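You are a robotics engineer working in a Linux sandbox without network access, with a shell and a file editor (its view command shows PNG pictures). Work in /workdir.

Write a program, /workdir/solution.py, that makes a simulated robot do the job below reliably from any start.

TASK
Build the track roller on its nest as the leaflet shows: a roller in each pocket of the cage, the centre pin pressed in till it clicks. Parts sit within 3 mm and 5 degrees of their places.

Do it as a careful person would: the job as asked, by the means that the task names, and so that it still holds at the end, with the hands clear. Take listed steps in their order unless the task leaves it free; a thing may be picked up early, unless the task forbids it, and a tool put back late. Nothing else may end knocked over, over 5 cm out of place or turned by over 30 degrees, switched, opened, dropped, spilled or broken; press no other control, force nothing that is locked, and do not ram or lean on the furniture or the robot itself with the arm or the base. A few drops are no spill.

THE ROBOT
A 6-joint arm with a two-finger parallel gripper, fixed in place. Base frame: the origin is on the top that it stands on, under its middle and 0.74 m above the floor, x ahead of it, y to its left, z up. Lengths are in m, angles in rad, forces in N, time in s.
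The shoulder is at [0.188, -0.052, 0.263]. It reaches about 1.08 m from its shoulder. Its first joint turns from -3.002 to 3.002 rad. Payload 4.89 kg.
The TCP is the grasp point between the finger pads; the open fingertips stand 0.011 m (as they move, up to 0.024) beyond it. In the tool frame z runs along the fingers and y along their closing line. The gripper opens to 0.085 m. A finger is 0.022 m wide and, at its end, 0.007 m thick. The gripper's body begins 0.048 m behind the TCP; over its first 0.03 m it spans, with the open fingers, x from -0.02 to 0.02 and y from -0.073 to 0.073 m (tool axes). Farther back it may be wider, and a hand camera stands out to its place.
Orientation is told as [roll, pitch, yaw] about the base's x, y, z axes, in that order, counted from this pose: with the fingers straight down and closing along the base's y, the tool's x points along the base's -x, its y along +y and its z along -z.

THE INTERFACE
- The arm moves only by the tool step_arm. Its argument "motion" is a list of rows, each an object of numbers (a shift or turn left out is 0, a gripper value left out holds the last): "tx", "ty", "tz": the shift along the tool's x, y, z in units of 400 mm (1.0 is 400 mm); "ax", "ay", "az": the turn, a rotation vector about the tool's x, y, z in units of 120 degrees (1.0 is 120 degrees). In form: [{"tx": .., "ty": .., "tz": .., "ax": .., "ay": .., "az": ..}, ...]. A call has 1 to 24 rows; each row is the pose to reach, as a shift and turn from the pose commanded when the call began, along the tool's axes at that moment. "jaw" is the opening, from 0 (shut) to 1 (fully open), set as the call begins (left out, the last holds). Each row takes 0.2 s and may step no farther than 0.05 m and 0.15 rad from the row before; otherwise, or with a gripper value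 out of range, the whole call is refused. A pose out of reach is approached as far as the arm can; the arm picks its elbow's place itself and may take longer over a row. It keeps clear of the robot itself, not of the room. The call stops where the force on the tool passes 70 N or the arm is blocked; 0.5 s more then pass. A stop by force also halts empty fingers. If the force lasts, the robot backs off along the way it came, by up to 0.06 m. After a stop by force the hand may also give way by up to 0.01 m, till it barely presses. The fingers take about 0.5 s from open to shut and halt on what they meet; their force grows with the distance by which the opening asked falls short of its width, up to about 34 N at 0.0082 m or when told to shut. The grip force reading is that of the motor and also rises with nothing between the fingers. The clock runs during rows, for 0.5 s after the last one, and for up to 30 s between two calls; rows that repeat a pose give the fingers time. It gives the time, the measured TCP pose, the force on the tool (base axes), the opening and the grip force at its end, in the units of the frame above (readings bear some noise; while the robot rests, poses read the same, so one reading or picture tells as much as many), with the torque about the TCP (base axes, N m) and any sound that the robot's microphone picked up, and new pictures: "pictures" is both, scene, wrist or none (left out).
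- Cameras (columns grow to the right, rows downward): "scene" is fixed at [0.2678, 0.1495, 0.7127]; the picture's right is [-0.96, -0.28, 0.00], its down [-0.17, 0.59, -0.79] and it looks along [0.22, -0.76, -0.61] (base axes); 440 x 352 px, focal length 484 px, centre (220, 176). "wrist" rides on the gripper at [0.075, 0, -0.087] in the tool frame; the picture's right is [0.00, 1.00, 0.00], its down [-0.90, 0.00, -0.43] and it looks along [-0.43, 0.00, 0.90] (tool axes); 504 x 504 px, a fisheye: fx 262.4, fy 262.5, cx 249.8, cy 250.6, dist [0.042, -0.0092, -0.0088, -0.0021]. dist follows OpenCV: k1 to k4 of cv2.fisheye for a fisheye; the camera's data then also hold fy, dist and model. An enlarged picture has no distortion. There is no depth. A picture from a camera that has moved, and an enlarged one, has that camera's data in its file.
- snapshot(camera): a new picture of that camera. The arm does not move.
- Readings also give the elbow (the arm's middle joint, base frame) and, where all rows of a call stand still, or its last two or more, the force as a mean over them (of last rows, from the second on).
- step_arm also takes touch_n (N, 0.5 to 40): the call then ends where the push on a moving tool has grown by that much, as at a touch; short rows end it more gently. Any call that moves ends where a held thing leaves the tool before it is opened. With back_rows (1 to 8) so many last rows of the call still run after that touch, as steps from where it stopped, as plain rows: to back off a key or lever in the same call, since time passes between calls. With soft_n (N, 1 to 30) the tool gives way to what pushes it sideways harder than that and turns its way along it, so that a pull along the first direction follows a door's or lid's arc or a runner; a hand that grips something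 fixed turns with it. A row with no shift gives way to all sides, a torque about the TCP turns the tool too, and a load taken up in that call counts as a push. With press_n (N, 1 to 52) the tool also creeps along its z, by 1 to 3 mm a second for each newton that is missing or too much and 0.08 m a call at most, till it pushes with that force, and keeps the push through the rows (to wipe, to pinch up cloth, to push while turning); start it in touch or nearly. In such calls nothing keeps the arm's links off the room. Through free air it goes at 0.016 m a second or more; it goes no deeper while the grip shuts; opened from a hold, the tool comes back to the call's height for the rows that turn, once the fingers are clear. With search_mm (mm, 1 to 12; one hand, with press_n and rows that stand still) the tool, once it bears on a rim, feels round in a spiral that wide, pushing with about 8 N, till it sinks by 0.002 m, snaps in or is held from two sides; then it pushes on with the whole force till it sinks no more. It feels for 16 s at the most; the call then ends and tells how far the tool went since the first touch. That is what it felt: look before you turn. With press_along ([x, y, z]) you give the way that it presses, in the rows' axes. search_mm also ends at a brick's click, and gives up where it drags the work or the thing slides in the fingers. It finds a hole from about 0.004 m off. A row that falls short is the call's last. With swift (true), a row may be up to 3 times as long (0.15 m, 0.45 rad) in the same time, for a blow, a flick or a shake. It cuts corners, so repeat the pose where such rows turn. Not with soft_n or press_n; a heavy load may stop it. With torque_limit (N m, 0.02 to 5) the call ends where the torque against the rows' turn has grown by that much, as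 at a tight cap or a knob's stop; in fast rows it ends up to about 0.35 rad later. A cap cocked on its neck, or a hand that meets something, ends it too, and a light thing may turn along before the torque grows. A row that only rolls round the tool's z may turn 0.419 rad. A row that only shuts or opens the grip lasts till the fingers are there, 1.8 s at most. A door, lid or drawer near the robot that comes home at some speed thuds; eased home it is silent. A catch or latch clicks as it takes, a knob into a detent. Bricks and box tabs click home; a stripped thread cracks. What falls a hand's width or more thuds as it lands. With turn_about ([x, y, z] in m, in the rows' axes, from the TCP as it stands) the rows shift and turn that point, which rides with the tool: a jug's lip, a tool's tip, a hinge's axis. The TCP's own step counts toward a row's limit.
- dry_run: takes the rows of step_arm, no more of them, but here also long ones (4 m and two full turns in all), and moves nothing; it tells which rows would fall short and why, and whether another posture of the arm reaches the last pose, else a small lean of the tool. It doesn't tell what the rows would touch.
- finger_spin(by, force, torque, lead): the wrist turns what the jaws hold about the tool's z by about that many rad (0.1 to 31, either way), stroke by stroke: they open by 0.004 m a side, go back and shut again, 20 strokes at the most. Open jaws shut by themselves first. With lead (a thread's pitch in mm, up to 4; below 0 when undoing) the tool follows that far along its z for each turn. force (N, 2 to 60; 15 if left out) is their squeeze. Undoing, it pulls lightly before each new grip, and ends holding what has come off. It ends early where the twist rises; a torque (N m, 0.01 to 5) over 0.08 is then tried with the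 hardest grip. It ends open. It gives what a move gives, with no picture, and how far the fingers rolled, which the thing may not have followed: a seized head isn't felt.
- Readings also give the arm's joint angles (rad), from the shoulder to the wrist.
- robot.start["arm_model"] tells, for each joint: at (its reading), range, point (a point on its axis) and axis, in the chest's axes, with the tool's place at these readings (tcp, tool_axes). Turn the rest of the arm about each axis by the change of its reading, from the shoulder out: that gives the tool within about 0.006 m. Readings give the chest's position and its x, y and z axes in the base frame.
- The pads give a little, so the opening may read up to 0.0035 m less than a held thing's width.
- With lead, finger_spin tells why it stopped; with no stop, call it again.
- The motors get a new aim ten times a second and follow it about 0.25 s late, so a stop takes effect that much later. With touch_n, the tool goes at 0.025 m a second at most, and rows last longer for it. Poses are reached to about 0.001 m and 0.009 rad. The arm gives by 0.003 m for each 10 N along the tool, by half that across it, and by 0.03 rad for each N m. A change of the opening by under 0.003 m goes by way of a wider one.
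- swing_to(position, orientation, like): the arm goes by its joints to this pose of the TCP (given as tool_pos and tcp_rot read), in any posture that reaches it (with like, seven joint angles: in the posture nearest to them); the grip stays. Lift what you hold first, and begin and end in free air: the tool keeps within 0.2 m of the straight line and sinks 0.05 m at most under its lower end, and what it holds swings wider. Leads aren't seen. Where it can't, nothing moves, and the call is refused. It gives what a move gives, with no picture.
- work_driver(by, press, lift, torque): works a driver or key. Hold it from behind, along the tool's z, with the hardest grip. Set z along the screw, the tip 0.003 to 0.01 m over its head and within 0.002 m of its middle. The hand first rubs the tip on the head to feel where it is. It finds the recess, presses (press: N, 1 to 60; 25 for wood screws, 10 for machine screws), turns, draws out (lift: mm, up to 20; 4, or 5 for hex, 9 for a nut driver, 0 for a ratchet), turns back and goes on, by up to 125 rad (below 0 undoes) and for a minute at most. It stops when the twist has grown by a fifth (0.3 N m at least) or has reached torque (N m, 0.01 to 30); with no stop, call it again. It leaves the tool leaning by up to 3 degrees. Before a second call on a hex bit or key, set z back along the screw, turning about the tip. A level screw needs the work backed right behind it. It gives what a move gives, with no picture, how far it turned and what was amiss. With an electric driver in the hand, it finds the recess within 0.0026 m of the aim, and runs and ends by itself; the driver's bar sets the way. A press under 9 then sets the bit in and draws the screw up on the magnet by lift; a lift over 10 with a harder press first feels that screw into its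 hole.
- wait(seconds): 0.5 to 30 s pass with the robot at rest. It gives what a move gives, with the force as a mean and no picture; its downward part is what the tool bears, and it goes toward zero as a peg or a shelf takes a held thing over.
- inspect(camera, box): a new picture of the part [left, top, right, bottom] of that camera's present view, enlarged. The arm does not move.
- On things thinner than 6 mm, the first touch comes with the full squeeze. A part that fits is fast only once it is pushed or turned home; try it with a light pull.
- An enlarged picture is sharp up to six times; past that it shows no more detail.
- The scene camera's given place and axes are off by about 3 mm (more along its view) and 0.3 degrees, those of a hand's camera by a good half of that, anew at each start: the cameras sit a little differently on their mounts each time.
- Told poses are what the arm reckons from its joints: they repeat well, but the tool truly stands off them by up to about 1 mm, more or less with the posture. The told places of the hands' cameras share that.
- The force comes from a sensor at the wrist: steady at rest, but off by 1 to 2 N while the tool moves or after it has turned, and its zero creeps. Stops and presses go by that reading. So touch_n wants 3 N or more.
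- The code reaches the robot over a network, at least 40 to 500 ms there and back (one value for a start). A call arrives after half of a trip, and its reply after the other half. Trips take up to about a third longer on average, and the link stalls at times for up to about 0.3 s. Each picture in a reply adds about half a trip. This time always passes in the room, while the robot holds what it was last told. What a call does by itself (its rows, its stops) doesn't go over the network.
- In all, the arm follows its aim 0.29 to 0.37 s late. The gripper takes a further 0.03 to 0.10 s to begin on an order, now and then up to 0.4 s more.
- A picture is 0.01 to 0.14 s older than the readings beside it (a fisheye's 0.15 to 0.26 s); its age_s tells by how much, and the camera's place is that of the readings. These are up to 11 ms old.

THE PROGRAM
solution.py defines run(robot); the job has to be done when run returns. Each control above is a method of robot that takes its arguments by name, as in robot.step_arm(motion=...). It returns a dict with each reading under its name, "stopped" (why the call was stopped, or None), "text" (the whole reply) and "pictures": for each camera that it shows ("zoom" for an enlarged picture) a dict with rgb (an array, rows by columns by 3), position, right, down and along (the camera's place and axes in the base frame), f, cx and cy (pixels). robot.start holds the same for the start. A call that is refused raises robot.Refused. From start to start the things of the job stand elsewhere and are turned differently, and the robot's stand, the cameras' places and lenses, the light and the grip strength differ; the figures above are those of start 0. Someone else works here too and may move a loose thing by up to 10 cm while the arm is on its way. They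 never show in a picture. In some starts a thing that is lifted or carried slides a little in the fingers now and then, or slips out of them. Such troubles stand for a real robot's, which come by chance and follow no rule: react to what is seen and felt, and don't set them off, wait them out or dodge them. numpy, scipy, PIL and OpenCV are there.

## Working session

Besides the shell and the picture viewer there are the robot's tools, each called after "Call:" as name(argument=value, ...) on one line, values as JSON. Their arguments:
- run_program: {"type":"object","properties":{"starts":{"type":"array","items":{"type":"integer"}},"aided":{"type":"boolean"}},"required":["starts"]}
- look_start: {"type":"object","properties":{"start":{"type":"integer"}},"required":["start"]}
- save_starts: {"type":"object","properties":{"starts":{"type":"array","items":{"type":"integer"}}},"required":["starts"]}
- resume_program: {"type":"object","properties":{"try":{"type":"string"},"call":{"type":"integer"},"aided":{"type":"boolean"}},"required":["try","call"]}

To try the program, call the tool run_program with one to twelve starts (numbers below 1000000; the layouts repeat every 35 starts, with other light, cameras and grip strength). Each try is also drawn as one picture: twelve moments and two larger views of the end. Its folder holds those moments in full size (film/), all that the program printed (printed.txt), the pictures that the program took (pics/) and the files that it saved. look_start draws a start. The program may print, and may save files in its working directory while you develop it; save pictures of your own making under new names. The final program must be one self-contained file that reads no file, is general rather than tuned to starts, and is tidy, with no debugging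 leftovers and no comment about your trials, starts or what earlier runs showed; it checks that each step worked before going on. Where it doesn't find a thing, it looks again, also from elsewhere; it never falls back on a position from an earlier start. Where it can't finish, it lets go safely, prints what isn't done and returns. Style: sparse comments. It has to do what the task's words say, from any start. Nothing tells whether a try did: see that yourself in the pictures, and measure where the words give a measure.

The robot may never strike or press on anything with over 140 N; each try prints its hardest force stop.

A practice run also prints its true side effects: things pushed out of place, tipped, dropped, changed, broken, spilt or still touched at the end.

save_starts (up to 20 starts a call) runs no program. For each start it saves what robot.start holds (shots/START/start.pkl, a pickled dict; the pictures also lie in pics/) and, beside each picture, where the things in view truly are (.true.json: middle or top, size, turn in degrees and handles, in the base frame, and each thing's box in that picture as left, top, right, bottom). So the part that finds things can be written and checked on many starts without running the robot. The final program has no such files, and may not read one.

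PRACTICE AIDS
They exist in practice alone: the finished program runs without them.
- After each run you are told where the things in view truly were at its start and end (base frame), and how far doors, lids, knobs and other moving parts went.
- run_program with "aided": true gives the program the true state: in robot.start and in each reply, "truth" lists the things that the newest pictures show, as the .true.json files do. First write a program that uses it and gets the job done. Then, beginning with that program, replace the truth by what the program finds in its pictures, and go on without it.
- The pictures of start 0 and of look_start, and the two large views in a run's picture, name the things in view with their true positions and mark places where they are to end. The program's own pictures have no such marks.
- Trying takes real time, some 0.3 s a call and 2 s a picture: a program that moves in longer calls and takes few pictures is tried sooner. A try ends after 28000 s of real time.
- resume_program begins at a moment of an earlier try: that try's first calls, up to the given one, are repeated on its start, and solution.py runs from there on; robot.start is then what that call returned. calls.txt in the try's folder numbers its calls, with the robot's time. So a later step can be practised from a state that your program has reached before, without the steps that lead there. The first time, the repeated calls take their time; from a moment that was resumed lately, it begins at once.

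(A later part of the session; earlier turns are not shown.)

View /workdir/tmp/m0.png

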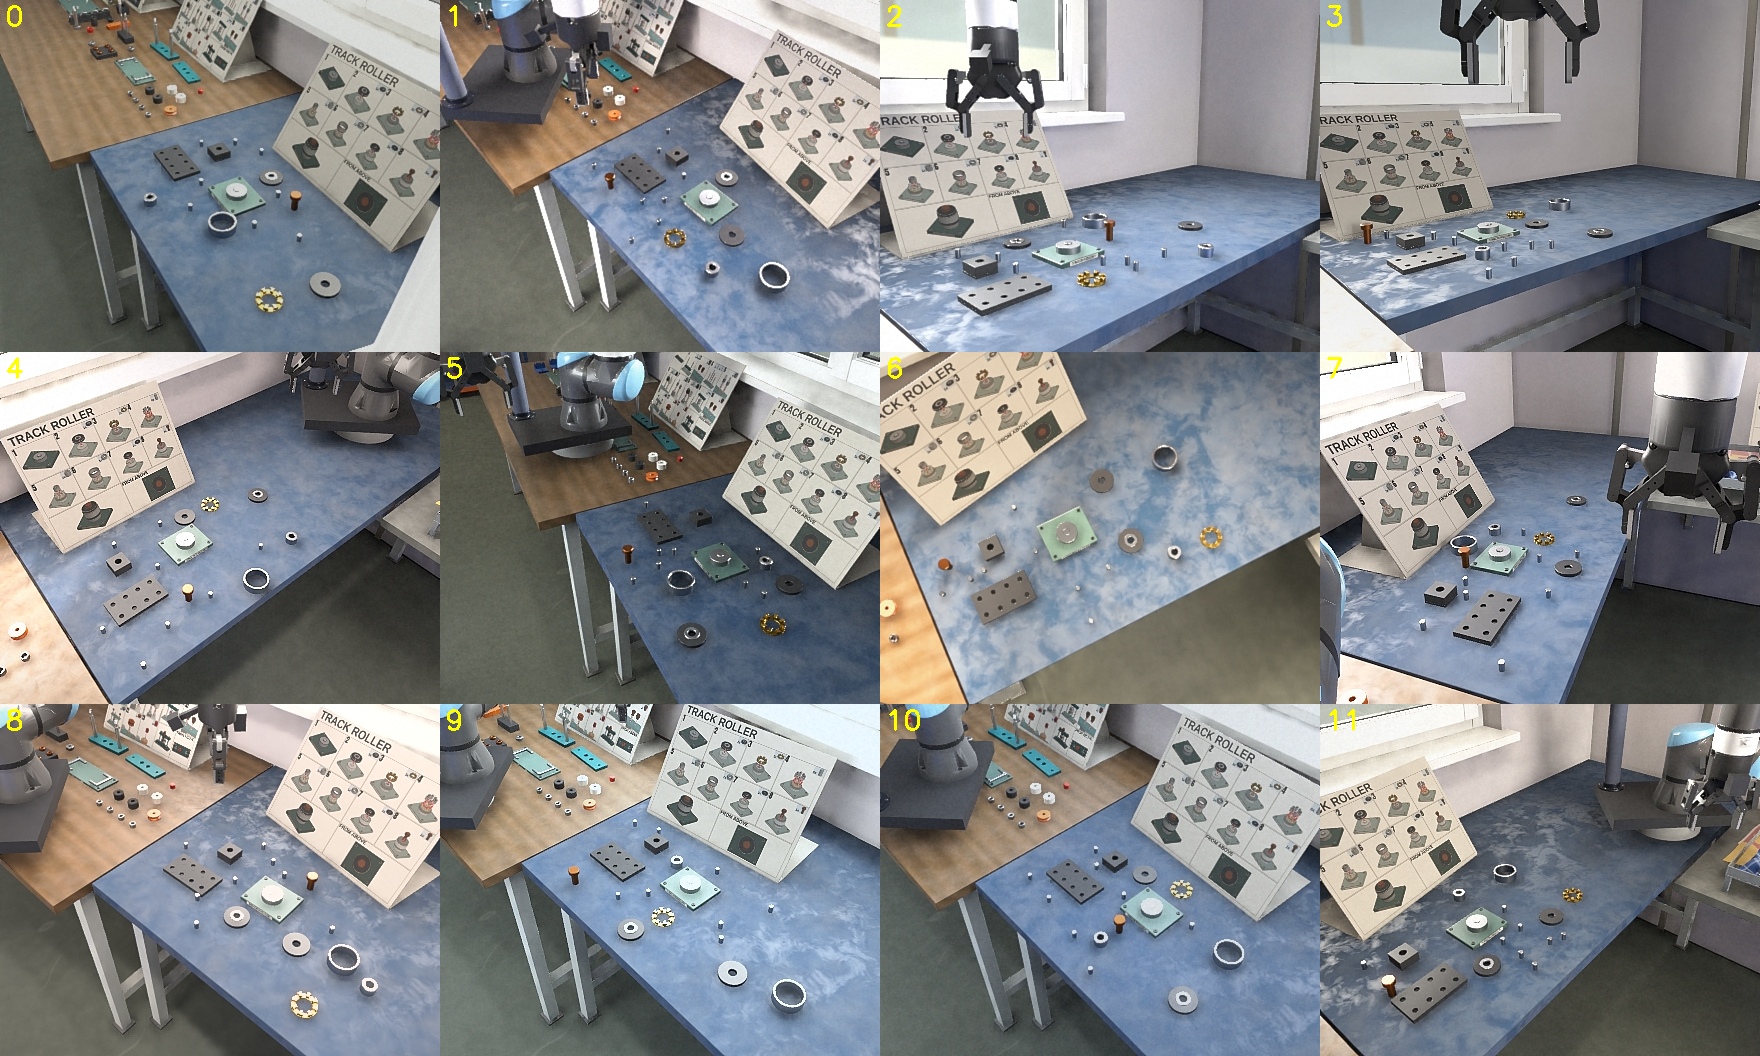

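View /workdir/tmp/m1.png

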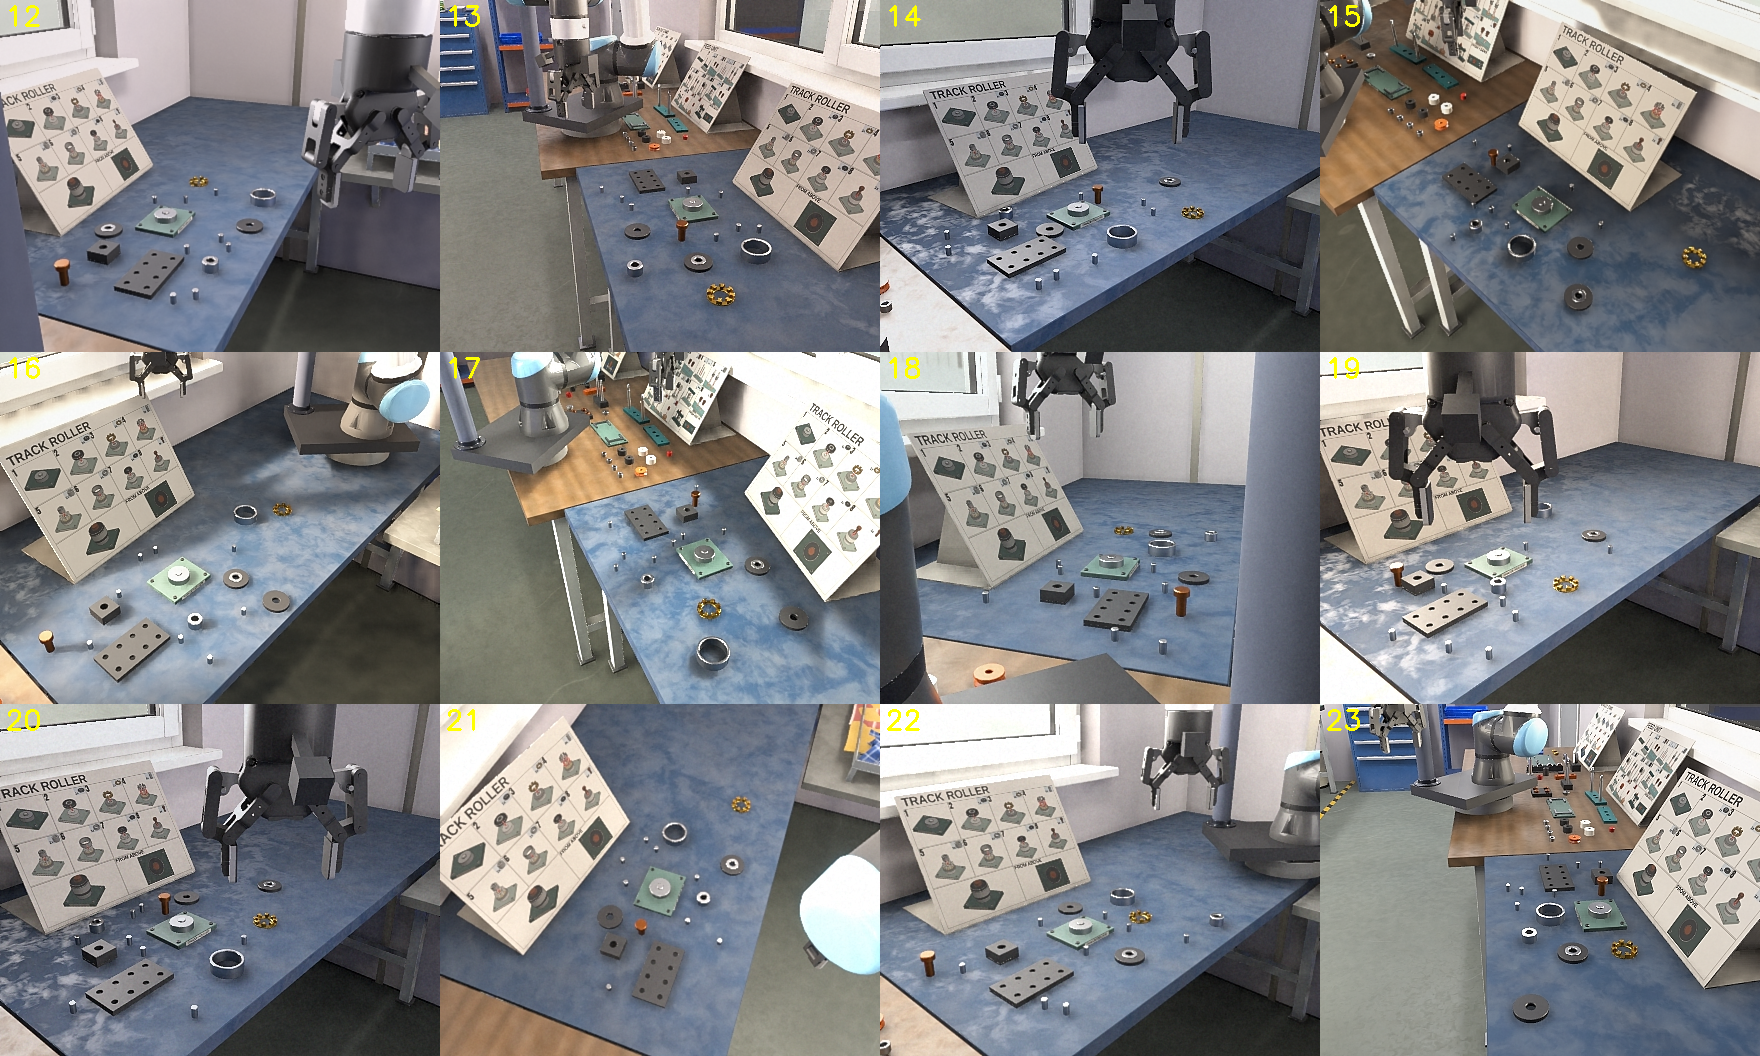

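View /workdir/tmp/m2.png

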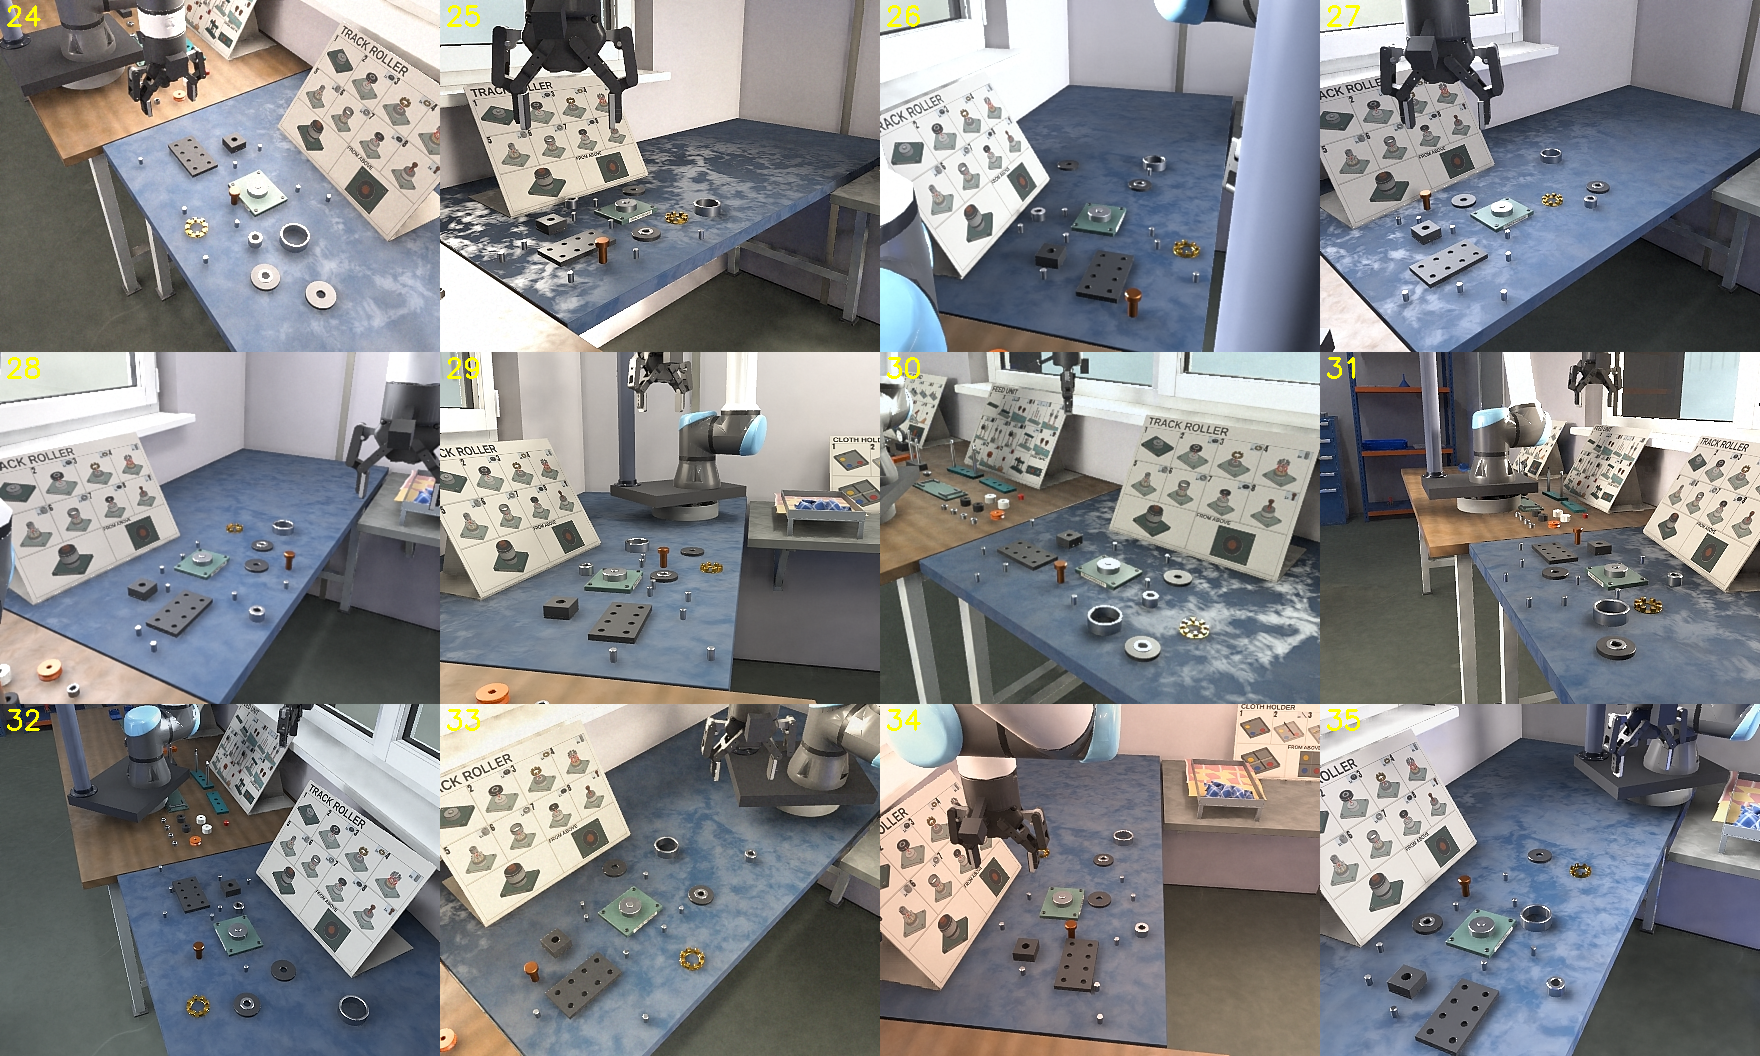

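```bash
cd /workdir; cat > tmp/lay.py <<'E'
import pickle,json,numpy as np
for i in list(range(37))+[70]:
    d=pickle.load(open(f'shots/{i}/start.pkl','rb'))
    T={}
    for c in('scene','wrist'):
        for t in json.load(open(f'shots/{i}/pics/000_{c}.true.json'))['things']:
            T[(t['name'],tuple(t.get('centre',t.get('top'))))]=t
    print(i,'tool',d['tool_pos'],'chest',d['chest position'],'nroll',sum(k[0]=='bearing roller' for k in T))
    print('    ',[(k[0][:9],k[1][:2],t['size'],t['foot_top_z'])+((t['yaw'],) if k[0]=='leaflet' else ()) for k,t in sorted(T.items()) if k[0] in('leaflet','roller cage','outer ring','centre pin')])
    print('    ',sorted(set(k[0] for k in T)))
E
python3 tmp/lay.py
```

```text
0 tool [-0.1091, -0.7683, 0.3539] chest [0.0001, 0.0, 0.2631] nroll 5
     [('centre pi', (0.332, -0.664), [0.025, 0.025, 0.043], [0.0, 0.043]), ('leaflet', (0.208, -0.801), [0.42, 0.193, 0.265], [0.0, 0.265], 136.0), ('outer rin', (0.468, -0.56), [0.06, 0.06, 0.022], [0.0, 0.022]), ('roller ca', (0.335, -0.403), [0.049, 0.049, 0.01], [0.0, 0.01])]
     ['bearing roller', 'centre pin', 'flat side plate', 'inner ring', 'leaflet', 'outer ring', 'roller cage', 'stepped side plate']
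1 tool [0.3409, -0.3962, 0.3168] chest [0.0, -0.0001, 0.263] nroll 8
     [('centre pi', (0.354, -0.364), [0.025, 0.025, 0.043], [0.0, 0.043]), ('outer rin', (0.728, -0.593), [0.06, 0.06, 0.022], [0.0, 0.022]), ('roller ca', (0.522, -0.506), [0.049, 0.049, 0.01], [0.0, 0.01])]
     ['bearing roller', 'belt pulley', 'centre pin', 'flat side plate', 'inner ring', 'outer ring', 'roller cage', 'spacer sleeve', 'stepped side plate']
2 tool [0.466, -0.2948, 0.2536] chest [0.0, 0.0001, 0.2631] nroll 8
     [('centre pi', (0.689, -0.475), [0.025, 0.025, 0.043], [0.0, 0.043]), ('outer rin', (0.799, -0.443), [0.06, 0.06, 0.022], [0.0, 0.022]), ('roller ca', (0.473, -0.442), [0.049, 0.049, 0.01], [0.0, 0.01])]
     ['bearing roller', 'belt pulley', 'centre pin', 'flat side plate', 'inner ring', 'outer ring', 'roller cage', 'spacer sleeve', 'stepped side plate']
3 tool [0.1163, -0.4606, 0.3323] chest [-0.0, 0.0002, 0.263] nroll 8
     [('centre pi', (0.59, -0.079), [0.025, 0.025, 0.043], [0.0, 0.043]), ('outer rin', (0.927, -0.474), [0.06, 0.06, 0.022], [0.0, 0.022]), ('roller ca', (0.831, -0.366), [0.049, 0.049, 0.01], [0.0, 0.01])]
     ['bearing roller', 'centre pin', 'flat side plate', 'inner ring', 'outer ring', 'roller cage', 'stepped side plate']
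4 tool [0.4013, -0.2422, 0.3368] chest [0.0001, 0.0001, 0.263] nroll 7
     [('centre pi', (0.768, -0.493), [0.025, 0.025, 0.043], [0.0, 0.043]), ('outer rin', (0.71, -0.342), [0.06, 0.06, 0.022], [0.0, 0.022]), ('roller ca', (0.455, -0.479), [0.049, 0.049, 0.01], [0.0, 0.01])]
     ['bearing roller', 'centre pin', 'flat side plate', 'inner ring', 'outer ring', 'roller cage', 'stepped side plate']
5 tool [0.4356, -0.3075, 0.3321] chest [-0.0, -0.0001, 0.2629] nroll 8
     [('centre pi', (0.655, -0.095), [0.025, 0.025, 0.043], [0.0, 0.043]), ('outer rin', (0.778, -0.024), [0.06, 0.06, 0.022], [0.0, 0.022]), ('roller ca', (0.955, 0.085), [0.049, 0.049, 0.01], [0.0, 0.01])]
     ['bearing roller', 'centre pin', 'flat side plate', 'inner ring', 'outer ring', 'roller cage', 'stepped side plate']
6 tool [0.4193, 0.1239, 0.2777] chest [-0.0, -0.0, 0.2629] nroll 8
     [('centre pi', (0.443, -0.028), [0.025, 0.025, 0.043], [0.0, 0.043]), ('outer rin', (0.835, -0.41), [0.06, 0.06, 0.022], [0.0, 0.022]), ('roller ca', (0.689, -0.563), [0.049, 0.049, 0.01], [0.0, 0.01])]
     ['bearing roller', 'centre pin', 'end cap', 'flat side plate', 'inner ring', 'nylon roller', 'outer ring', 'roller cage', 'stepped side plate']
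7 tool [0.4204, -0.2124, 0.266] chest [-0.0001, 0.0001, 0.2629] nroll 8
     [('centre pi', (0.65, 0.199), [0.025, 0.025, 0.043], [0.0, 0.043]), ('outer rin', (0.713, 0.238), [0.06, 0.06, 0.022], [0.0, 0.022]), ('roller ca', (0.816, 0.082), [0.049, 0.049, 0.01], [0.0, 0.01])]
     ['bearing roller', 'centre pin', 'flat side plate', 'inner ring', 'outer ring', 'roller cage', 'spacer sleeve', 'stepped side plate']
8 tool [0.5522, -0.1702, 0.2501] chest [0.0002, 0.0001, 0.2632] nroll 8
     [('centre pi', (0.758, -0.292), [0.025, 0.025, 0.043], [0.0, 0.043]), ('outer rin', (0.783, -0.496), [0.06, 0.06, 0.022], [0.0, 0.022]), ('roller ca', (0.692, -0.584), [0.049, 0.049, 0.01], [0.0, 0.01])]
     ['bearing roller', 'belt pulley', 'centre pin', 'flat side plate', 'inner ring', 'outer ring', 'roller cage', 'spacer sleeve', 'stepped side plate']
9 tool [0.4907, 0.0451, 0.2577] chest [-0.0, -0.0001, 0.2631] nroll 8
     [('centre pi', (0.401, -0.317), [0.025, 0.025, 0.043], [0.0, 0.043]), ('outer rin', (0.848, -0.606), [0.06, 0.06, 0.022], [0.0, 0.022]), ('roller ca', (0.608, -0.416), [0.049, 0.049, 0.01], [0.0, 0.01])]
     ['bearing roller', 'centre pin', 'end cap', 'flat side plate', 'inner ring', 'nylon roller', 'outer ring', 'roller cage', 'stepped side plate']
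10 tool [0.5714, 0.0473, 0.3149] chest [0.0001, -0.0001, 0.2629] nroll 8
     [('centre pi', (0.526, -0.449), [0.025, 0.025, 0.043], [0.0, 0.043]), ('leaflet', (0.757, -0.189), [0.42, 0.193, 0.265], [0.0, 0.265], -49.0), ('outer rin', (0.748, -0.505), [0.06, 0.06, 0.022], [0.0, 0.022]), ('roller ca', (0.666, -0.325), [0.049, 0.049, 0.01], [0.0, 0.01])]
     ['bearing roller', 'centre pin', 'end cap', 'flat side plate', 'inner ring', 'leaflet', 'outer ring', 'roller cage', 'stepped side plate']
11 tool [0.47, -0.1013, 0.2481] chest [-0.0, -0.0, 0.2631] nroll 8
     [('centre pi', (0.642, -0.751), [0.025, 0.025, 0.043], [0.0, 0.043]), ('outer rin', (0.26, -0.527), [0.06, 0.06, 0.022], [0.0, 0.022]), ('roller ca', (0.362, -0.361), [0.049, 0.049, 0.01], [0.0, 0.01])]
     ['bearing roller', 'blue cloth', 'centre pin', 'flat side plate', 'inner ring', 'outer ring', 'roller cage', 'stepped side plate']
12 tool [0.0563, -0.5159, 0.2915] chest [-0.0, -0.0002, 0.263] nroll 8
     [('centre pi', (0.45, -0.238), [0.025, 0.025, 0.043], [0.0, 0.043]), ('outer rin', (0.606, -0.706), [0.06, 0.06, 0.022], [0.0, 0.022]), ('roller ca', (0.77, -0.609), [0.049, 0.049, 0.01], [0.0, 0.01])]
     ['bearing roller', 'centre pin', 'flat side plate', 'inner ring', 'outer ring', 'roller cage', 'stepped side plate']
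13 tool [0.3566, -0.5034, 0.246] chest [-0.0001, 0.0, 0.2631] nroll 6
     [('centre pi', (0.629, -0.522), [0.025, 0.025, 0.043], [0.0, 0.043]), ('outer rin', (0.784, -0.502), [0.06, 0.06, 0.022], [0.0, 0.022]), ('roller ca', (0.767, -0.651), [0.049, 0.049, 0.01], [0.0, 0.01])]
     ['bearing roller', 'centre pin', 'flat side plate', 'inner ring', 'outer ring', 'roller cage', 'stepped side plate']
14 tool [0.1831, -0.4745, 0.3207] chest [-0.0, -0.0002, 0.2629] nroll 8
     [('centre pi', (0.74, -0.436), [0.025, 0.025, 0.043], [0.0, 0.043]), ('outer rin', (0.553, -0.486), [0.06, 0.06, 0.022], [0.0, 0.022]), ('roller ca', (0.678, -0.648), [0.049, 0.049, 0.01], [0.0, 0.01])]
     ['bearing roller', 'centre pin', 'flat side plate', 'inner ring', 'outer ring', 'roller cage', 'stepped side plate']
15 tool [0.481, -0.1305, 0.325] chest [0.0, -0.0, 0.2632] nroll 7
     [('centre pi', (0.544, -0.165), [0.025, 0.025, 0.043], [0.0, 0.043]), ('outer rin', (0.622, -0.441), [0.06, 0.06, 0.022], [0.0, 0.022]), ('roller ca', (0.987, -0.461), [0.049, 0.049, 0.01], [0.0, 0.01])]
     ['bearing roller', 'belt pulley', 'centre pin', 'flat side plate', 'inner ring', 'nylon roller', 'outer ring', 'roller cage', 'spacer sleeve', 'stepped side plate']
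16 tool [0.2162, -0.5883, 0.2873] chest [-0.0002, -0.0001, 0.263] nroll 8
     [('centre pi', (0.74, -0.8), [0.025, 0.025, 0.043], [0.0, 0.043]), ('leaflet', (0.348, -0.728), [0.42, 0.193, 0.265], [0.0, 0.265], 141.0), ('outer rin', (0.353, -0.391), [0.06, 0.06, 0.022], [0.0, 0.022]), ('roller ca', (0.326, -0.289), [0.049, 0.049, 0.01], [0.0, 0.01])]
     ['bearing roller', 'centre pin', 'flat side plate', 'inner ring', 'leaflet', 'outer ring', 'roller cage', 'stepped side plate']
17 tool [0.4797, -0.0651, 0.2861] chest [0.0001, 0.0001, 0.2629] nroll 7
     [('centre pi', (0.589, -0.121), [0.025, 0.025, 0.043], [0.0, 0.043]), ('outer rin', (0.747, -0.575), [0.06, 0.06, 0.022], [0.0, 0.022]), ('roller ca', (0.714, -0.469), [0.049, 0.049, 0.01], [0.0, 0.01])]
     ['bearing roller', 'belt pulley', 'centre pin', 'flat side plate', 'inner ring', 'nylon roller', 'outer ring', 'roller cage', 'spacer sleeve', 'stepped side plate']
18 tool [0.4518, -0.312, 0.2768] chest [0.0001, 0.0001, 0.2629] nroll 8
     [('centre pi', (0.361, -0.458), [0.025, 0.025, 0.043], [0.0, 0.043]), ('outer rin', (0.638, -0.612), [0.06, 0.06, 0.022], [0.0, 0.022]), ('roller ca', (0.826, -0.628), [0.049, 0.049, 0.01], [0.0, 0.01])]
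     ['bearing roller', 'belt pulley', 'centre pin', 'flat side plate', 'inner ring', 'outer ring', 'roller cage', 'spacer sleeve', 'stepped side plate']
19 tool [0.1984, -0.3972, 0.2979] chest [0.0, 0.0001, 0.263] nroll 8
     [('centre pi', (0.593, -0.207), [0.025, 0.025, 0.043], [0.0, 0.043]), ('outer rin', (0.951, -0.496), [0.06, 0.06, 0.022], [0.0, 0.022]), ('roller ca', (0.573, -0.523), [0.049, 0.049, 0.01], [0.0, 0.01])]
     ['bearing roller', 'centre pin', 'flat side plate', 'inner ring', 'outer ring', 'roller cage', 'spacer sleeve', 'stepped side plate']
20 tool [0.1706, -0.4216, 0.3113] chest [0.0001, 0.0, 0.2633] nroll 8
     [('centre pi', (0.673, -0.289), [0.025, 0.025, 0.043], [0.0, 0.043]), ('outer rin', (0.458, -0.401), [0.06, 0.06, 0.022], [0.0, 0.022]), ('roller ca', (0.617, -0.495), [0.049, 0.049, 0.01], [0.0, 0.01])]
     ['bearing roller', 'centre pin', 'flat side plate', 'inner ring', 'outer ring', 'roller cage', 'stepped side plate']
21 tool [0.3135, -0.4991, 0.3345] chest [0.0001, 0.0, 0.263] nroll 4
     [('centre pi', (0.59, -0.314), [0.025, 0.025, 0.043], [0.0, 0.043]), ('outer rin', (0.797, -0.495), [0.06, 0.06, 0.022], [0.0, 0.022]), ('roller ca', (0.816, -0.701), [0.049, 0.049, 0.01], [0.0, 0.01])]
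     ['bearing roller', 'centre pin', 'flat side plate', 'inner ring', 'outer ring', 'roller cage', 'stepped side plate']
22 tool [0.4661, -0.4159, 0.2865] chest [0.0002, -0.0, 0.263] nroll 8
     [('centre pi', (0.536, -0.861), [0.025, 0.025, 0.043], [0.0, 0.043]), ('outer rin', (0.231, -0.493), [0.06, 0.06, 0.022], [0.0, 0.022]), ('roller ca', (0.33, -0.463), [0.049, 0.049, 0.01], [0.0, 0.01])]
     ['bearing roller', 'centre pin', 'flat side plate', 'inner ring', 'outer ring', 'roller cage', 'stepped side plate']
23 tool [0.1623, -0.4232, 0.2924] chest [-0.0, -0.0001, 0.263] nroll 6
     [('centre pi', (0.691, -0.31), [0.025, 0.025, 0.043], [0.0, 0.043]), ('outer rin', (0.66, -0.465), [0.06, 0.06, 0.022], [0.0, 0.022]), ('roller ca', (0.838, -0.47), [0.049, 0.049, 0.01], [0.0, 0.01])]
     ['bearing roller', 'centre pin', 'flat side plate', 'inner ring', 'outer ring', 'roller cage', 'stepped side plate']
24 tool [0.5984, -0.0059, 0.2493] chest [-0.0001, -0.0001, 0.2634] nroll 8
     [('centre pi', (0.696, 0.082), [0.025, 0.025, 0.043], [0.0, 0.043]), ('outer rin', (0.848, 0.131), [0.06, 0.06, 0.022], [0.0, 0.022]), ('roller ca', (0.714, -0.025), [0.049, 0.049, 0.01], [0.0, 0.01])]
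     ['bearing roller', 'belt pulley', 'centre pin', 'flat side plate', 'inner ring', 'outer ring', 'roller cage', 'spacer sleeve', 'stepped side plate']
25 tool [0.1834, -0.4217, 0.3028] chest [-0.0, 0.0, 0.2631] nroll 8
     [('centre pi', (0.435, -0.43), [0.025, 0.025, 0.043], [0.0, 0.043]), ('outer rin', (0.665, -0.645), [0.06, 0.06, 0.022], [0.0, 0.022]), ('roller ca', (0.623, -0.574), [0.049, 0.049, 0.01], [0.0, 0.01])]
     ['bearing roller', 'centre pin', 'flat side plate', 'inner ring', 'outer ring', 'roller cage', 'spacer sleeve', 'stepped side plate']
26 tool [0.1393, -0.4372, 0.2527] chest [0.0001, 0.0002, 0.2629] nroll 8
     [('centre pi', (0.314, -0.367), [0.025, 0.025, 0.043], [0.0, 0.043]), ('outer rin', (0.775, -0.731), [0.06, 0.06, 0.022], [0.0, 0.022]), ('roller ca', (0.416, -0.553), [0.049, 0.049, 0.01], [0.0, 0.01])]
     ['bearing roller', 'centre pin', 'flat side plate', 'inner ring', 'outer ring', 'roller cage', 'spacer sleeve', 'stepped side plate']
27 tool [0.2732, -0.3604, 0.3381] chest [0.0002, -0.0, 0.2628] nroll 8
     [('centre pi', (0.622, -0.222), [0.025, 0.025, 0.043], [0.0, 0.043]), ('outer rin', (0.901, -0.507), [0.06, 0.06, 0.022], [0.0, 0.022]), ('roller ca', (0.661, -0.507), [0.049, 0.049, 0.01], [0.0, 0.01])]
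     ['bearing roller', 'centre pin', 'flat side plate', 'inner ring', 'outer ring', 'roller cage', 'spacer sleeve', 'stepped side plate']
28 tool [0.5695, -0.2658, 0.2883] chest [-0.0001, 0.0001, 0.263] nroll 8
     [('centre pi', (0.784, -0.042), [0.025, 0.025, 0.043], [0.0, 0.043]), ('outer rin', (0.976, 0.049), [0.06, 0.06, 0.022], [0.0, 0.022]), ('roller ca', (0.919, 0.172), [0.049, 0.049, 0.01], [0.0, 0.01])]
     ['bearing roller', 'centre pin', 'flat side plate', 'inner ring', 'outer ring', 'roller cage', 'stepped side plate']
29 tool [0.3997, -0.3686, 0.3394] chest [0.0002, 0.0002, 0.2629] nroll 8
     [('centre pi', (0.437, -0.389), [0.025, 0.025, 0.043], [0.0, 0.043]), ('leaflet', (0.221, -0.641), [0.42, 0.193, 0.265], [0.0, 0.265], 122.0), ('outer rin', (0.284, -0.362), [0.06, 0.06, 0.022], [0.0, 0.022]), ('roller ca', (0.51, -0.315), [0.049, 0.049, 0.01], [0.0, 0.01])]
     ['bearing roller', 'centre pin', 'flat side plate', 'inner ring', 'leaflet', 'outer ring', 'roller cage', 'stepped side plate']
30 tool [0.5786, 0.0722, 0.2737] chest [0.0001, 0.0, 0.2628] nroll 8
     [('centre pi', (0.57, -0.356), [0.025, 0.025, 0.043], [0.0, 0.043]), ('outer rin', (0.652, -0.507), [0.06, 0.06, 0.022], [0.0, 0.022]), ('roller ca', (0.802, -0.525), [0.049, 0.049, 0.01], [0.0, 0.01])]
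     ['bearing roller', 'centre pin', 'end cap', 'flat side plate', 'inner ring', 'nylon roller', 'outer ring', 'roller cage', 'stepped side plate']
31 tool [0.3857, 0.2099, 0.3494] chest [-0.0001, 0.0001, 0.263] nroll 8
     [('centre pi', (0.507, 0.114), [0.025, 0.025, 0.043], [0.0, 0.043]), ('outer rin', (0.909, -0.002), [0.06, 0.06, 0.022], [0.0, 0.022]), ('roller ca', (0.894, 0.079), [0.049, 0.049, 0.01], [0.0, 0.01])]
     ['bearing roller', 'belt pulley', 'centre pin', 'flat side plate', 'inner ring', 'nylon roller', 'outer ring', 'roller cage', 'stepped side plate']
32 tool [0.5519, -0.0349, 0.3426] chest [-0.0002, 0.0001, 0.2632] nroll 8
     [('centre pi', (0.539, -0.565), [0.025, 0.025, 0.043], [0.0, 0.043]), ('outer rin', (0.896, -0.565), [0.06, 0.06, 0.022], [0.0, 0.022]), ('roller ca', (0.598, -0.687), [0.049, 0.049, 0.01], [0.0, 0.01])]
     ['bearing roller', 'centre pin', 'end cap', 'flat side plate', 'inner ring', 'nylon roller', 'outer ring', 'roller cage', 'stepped side plate']
33 tool [0.4075, -0.2828, 0.3303] chest [0.0002, 0.0, 0.263] nroll 8
     [('centre pi', (0.591, -0.67), [0.025, 0.025, 0.043], [0.0, 0.043]), ('outer rin', (0.233, -0.401), [0.06, 0.06, 0.022], [0.0, 0.022]), ('roller ca', (0.558, -0.367), [0.049, 0.049, 0.01], [0.0, 0.01])]
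     ['bearing roller', 'centre pin', 'flat side plate', 'inner ring', 'outer ring', 'roller cage', 'stepped side plate']
34 tool [0.5308, 0.1303, 0.2627] chest [0.0, -0.0, 0.2628] nroll 8
     [('centre pi', (0.639, 0.052), [0.025, 0.025, 0.043], [0.0, 0.043]), ('leaflet', (0.691, 0.348), [0.42, 0.193, 0.265], [0.0, 0.265], -5.0), ('outer rin', (1.066, -0.032), [0.06, 0.06, 0.022], [0.0, 0.022]), ('roller ca', (0.97, 0.198), [0.049, 0.049, 0.01], [0.0, 0.01])]
     ['bearing roller', 'belt pulley', 'centre pin', 'flat side plate', 'inner ring', 'leaflet', 'outer ring', 'roller cage', 'stepped side plate']
35 tool [0.4642, -0.3631, 0.2868] chest [0.0001, 0.0, 0.2631] nroll 8
     [('centre pi', (0.332, -0.664), [0.025, 0.025, 0.043], [0.0, 0.043]), ('outer rin', (0.468, -0.56), [0.06, 0.06, 0.022], [0.0, 0.022]), ('roller ca', (0.335, -0.403), [0.049, 0.049, 0.01], [0.0, 0.01])]
     ['bearing roller', 'centre pin', 'flat side plate', 'inner ring', 'outer ring', 'roller cage', 'stepped side plate']
36 tool [0.3582, -0.3811, 0.3484] chest [-0.0003, 0.0, 0.2633] nroll 8
     [('centre pi', (0.354, -0.364), [0.025, 0.025, 0.043], [0.0, 0.043]), ('outer rin', (0.728, -0.593), [0.06, 0.06, 0.022], [0.0, 0.022]), ('roller ca', (0.522, -0.506), [0.049, 0.049, 0.01], [0.0, 0.01])]
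     ['bearing roller', 'centre pin', 'flat side plate', 'inner ring', 'outer ring', 'roller cage', 'spacer sleeve', 'stepped side plate']
70 tool [0.4051, -0.1591, 0.263] chest [0.0001, 0.0001, 0.2631] nroll 8
     [('centre pi', (0.333, -0.664), [0.025, 0.025, 0.043], [0.0, 0.043]), ('outer rin', (0.468, -0.56), [0.06, 0.06, 0.022], [0.0, 0.022]), ('roller ca', (0.335, -0.403), [0.049, 0.049, 0.01], [0.0, 0.01])]
     ['bearing roller', 'blue cloth', 'centre pin', 'flat side plate', 'inner ring', 'outer ring', 'roller cage', 'stepped side plate']
```

```bash
cd /workdir; cat > solution.py <<'E'
import numpy as np, pickle
def run(robot):
    print([m for m in dir(robot) if not m.startswith('__')])
    print(robot.start.get('truth'))
    for b in ([0,30,200,200],[0,70,100,150],[70,40,170,120],[10,110,110,190],[90,80,190,160],[155,165,215,213],[170,150,200,174],[243,130,273,154],[195,140,225,164],[173,228,203,252],[236,210,276,242],[277,173,307,197]):
        r=robot.inspect(camera='scene',box=b)
        print(r['text'], {k:(v if k!='rgb' else v.shape) for k,v in r['pictures']['zoom'].items()})
E
```

```text
(no output)
```

Call:
run_program(starts=[4], aided=true)

```text
start 4: the program ran to its end; ended at 2 s after 12 calls; force stops 0; side effects: none; picture: runs/004_start4/film.png
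truly, at the start (base frame, m): stepped side plate middle [0.404, -0.348, 0.005], turned 10.0 degrees; roller cage middle [0.455, -0.479, 0.005], turned 138.0 degrees; inner ring middle [0.567, -0.257, 0.01], turned -133.0 degrees; outer ring middle [0.71, -0.342, 0.011], turned 119.0 degrees; flat side plate middle [0.511, -0.542, 0.004], turned 149.0 degrees; bearing roller middle [0.757, -0.444, 0.009], turned -47.0 degrees; bearing roller middle [0.689, -0.579, 0.009], turned -32.0 degrees; bearing roller middle [0.868, -0.66, 0.009], turned 174.0 degrees; bearing roller middle [0.936, -0.557, 0.009], turned -38.0 degrees; bearing roller middle [0.547, -0.601, 0.009], turned 153.0 degrees; bearing roller middle [0.632, -0.702, 0.009], turned -127.0 degrees; bearing roller middle [0.843, -0.526, 0.009], turned -146.0 degrees; centre pin middle [0.768, -0.493, 0.022], turned 12.0 degrees
truly, at the end (base frame, m): stepped side plate middle [0.404, -0.348, 0.005], turned 10.0 degrees; roller cage middle [0.455, -0.479, 0.005], turned 138.0 degrees; inner ring middle [0.567, -0.257, 0.01], turned -133.0 degrees; outer ring middle [0.71, -0.342, 0.011], turned 119.0 degrees; flat side plate middle [0.511, -0.542, 0.004], turned 149.0 degrees; bearing roller middle [0.757, -0.444, 0.009], turned -47.0 degrees; bearing roller middle [0.689, -0.579, 0.009], turned -32.0 degrees; bearing roller middle [0.868, -0.66, 0.009], turned 174.0 degrees; bearing roller middle [0.936, -0.557, 0.009], turned -38.0 degrees; bearing roller middle [0.547, -0.601, 0.009], turned 153.0 degrees; bearing roller middle [0.632, -0.702, 0.009], turned -127.0 degrees; bearing roller middle [0.843, -0.526, 0.009], turned -146.0 degrees; centre pin middle [0.768, -0.493, 0.022], turned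 12.0 degrees
90.4, 'age_s': 0.073, 'rgb': (352, 440, 3)}
4.40 times; it has an f, cx and cy of its own {'position': array([ 1.2838, -0.3709,  0.7882]), 'right': array([-0.0974,  0.9952,  0.    ]), 'down': array([ 0.7221,  0.0707, -0.6882]), 'along': array([-0.6849, -0.067 , -0.7255]), 'f': 1803.7, 'cx': 572.0, 'cy': 422.4, 'age_s': 0.082, 'rgb': (352, 440, 3)}
7.33 times; it has an f, cx and cy of its own {'position': array([ 1.2838, -0.3709,  0.7882]), 'right': array([-0.0974,  0.9952,  0.    ]), 'down': array([ 0.7221,  0.0707, -0.6882]), 'along': array([-0.6849, -0.067 , -0.7255]), 'f': 3006.1, 'cx': 476.7, 'cy': 80.7, 'age_s': 0.071, 'rgb': (352, 440, 3)}
14.67 times; it has an f, cx and cy of its own {'position': array([ 1.2838, -0.3709,  0.7882]), 'right': array([-0.0974,  0.9952,  0.    ]), 'down': array([ 0.7221,  0.0707, -0.6882]), 'along': array([-0.6849, -0.067 , -0.7255]), 'f': 6012.3, 'cx': 733.3, 'cy': 381.3, 'age_s': 0.06, 'rgb': (352, 440, 3)}
14.67 times; it has an f, cx and cy of its own {'position': array([ 1.2838, -0.3709,  0.7882]), 'right': array([-0.0974,  0.9952,  0.    ]), 'down': array([ 0.7221,  0.0707, -0.6882]), 'along': array([-0.6849, -0.067 , -0.7255]), 'f': 6012.3, 'cx': -337.3, 'cy': 674.7, 'age_s': 0.049, 'rgb': (352, 440, 3)}
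14.67 times; it has an f, cx and cy of its own {'position': array([ 1.2838, -0.3709,  0.7882]), 'right': array([-0.0974,  0.9952,  0.    ]), 'down': array([ 0.7221,  0.0707, -0.6882]), 'along': array([-0.6849, -0.067 , -0.7255]), 'f': 6012.3, 'cx': 366.7, 'cy': 528.0, 'age_s': 0.058, 'rgb': (352, 440, 3)}
14.67 times; it has an f, cx and cy of its own {'position': array([ 1.2838, -0.3709,  0.7882]), 'right': array([-0.0974,  0.9952,  0.    ]), 'down': array([ 0.7221,  0.0707, -0.6882]), 'along': array([-0.6849, -0.067 , -0.7255]), 'f': 6012.3, 'cx': 689.3, 'cy': -762.7, 'age_s': 0.077, 'rgb': (352, 440, 3)}
11.00 times; it has an f, cx and cy of its own {'position': array([ 1.2838, -0.3709,  0.7882]), 'right': array([-0.0974,  0.9952,  0.    ]), 'down': array([ 0.7221,  0.0707, -0.6882]), 'along': array([-0.6849, -0.067 , -0.7255]), 'f': 4509.2, 'cx': -176.0, 'cy': -374.0, 'age_s': 0.066, 'rgb': (352, 440, 3)}
14.67 times; it has an f, cx and cy of its own {'position': array([ 1.2838, -0.3709,  0.7882]), 'right': array([-0.0974,  0.9952,  0.    ]), 'down': array([ 0.7221,  0.0707, -0.6882]), 'along': array([-0.6849, -0.067 , -0.7255]), 'f': 6012.3, 'cx': -836.0, 'cy': 44.0, 'age_s': 0.075, 'rgb': (352, 440, 3)}
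```

```bash
cd /workdir; ls runs/004_start4 runs/004_start4/pics; head -c 700 runs/004_start4/printed.txt; cat > tmp/mo.py <<'E'
import sys,cv2,numpy as np
def mont(files,out,cols=4,size=None):
    ims=[cv2.imread(f) if isinstance(f,str) else f for f in files]
    if size: ims=[cv2.resize(i,(size,int(size*i.shape[0]/i.shape[1])),interpolation=cv2.INTER_AREA) for i in ims]
    h=max(i.shape[0] for i in ims);w=max(i.shape[1] for i in ims)
    rows=(len(ims)+cols-1)//cols
    M=np.zeros((rows*h,cols*w,3),np.uint8)
    for k,i in enumerate(ims):
        i=i.copy()
        if isinstance(files[k],str): cv2.putText(i,files[k].split('/')[-1][:-4],(3,14),0,0.45,(0,255,255),1)
        M[k//cols*h:k//cols*h+i.shape[0],k%cols*w:k%cols*w+i.shape[1]]=i
    cv2.imwrite(out,M)
if __name__=='__main__':
    mont(sys.argv[4:],sys.argv[1],int(sys.argv[2]),int(sys.argv[3]) or None)
E
python3 tmp/mo.py tmp/a.png 4 0 runs/004_start4/pics/*zoom*.png
```

```text
runs/004_start4:
calls.txt
film
film.png
pics
printed.txt
solution.py

runs/004_start4/pics:
000_scene.json
000_scene.png
000_wrist.json
000_wrist.png
001_zoom.json
001_zoom.png
002_zoom.json
002_zoom.png
003_zoom.json
003_zoom.png
004_zoom.json
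004_zoom.png
005_zoom.json
005_zoom.png
006_zoom.json
006_zoom.png
007_zoom.json
007_zoom.png
008_zoom.json
008_zoom.png
009_zoom.json
009_zoom.png
010_zoom.json
010_zoom.png
011_zoom.json
011_zoom.png
012_zoom.json
012_zoom.png
['Refused', '_answer', '_n', 'start']
[{'name': 'stepped side plate', 'centre': [0.404, -0.348, 0.005], 'size': [0.057, 0.057, 0.01], 'yaw': 10.0, 'tilt': 0, 'foot_top_z': [0.0, 0.011]}, {'name': 'roller cage', 'centre': [0.455, -0.479, 0.005], 'size': [0.049, 0.049, 0.01], 'yaw': 138.0, 'tilt': 0, 'foot_top_z': [0.0, 0.01]}, {'name': 'inner ring', 'centre': [0.567, -0.257, 0.01], 'size': [0.03, 0.03, 0.02], 'yaw': -133.0, 'tilt': 0, 'foot_top_z': [0.0, 0.02]}, {'name': 'outer ring', 'centre': [0.71, -0.342, 0.011], 'size': [0.06, 0.06, 0.022], 'yaw': 119.0, 'tilt': 0, 'foot_top_z': [0.0, 0.022]}, {'name': 'flat side plate', 'centre': [0.511, -0.542, 0.004], 'size': [0.057, 0.057, 0.008], 'y
```

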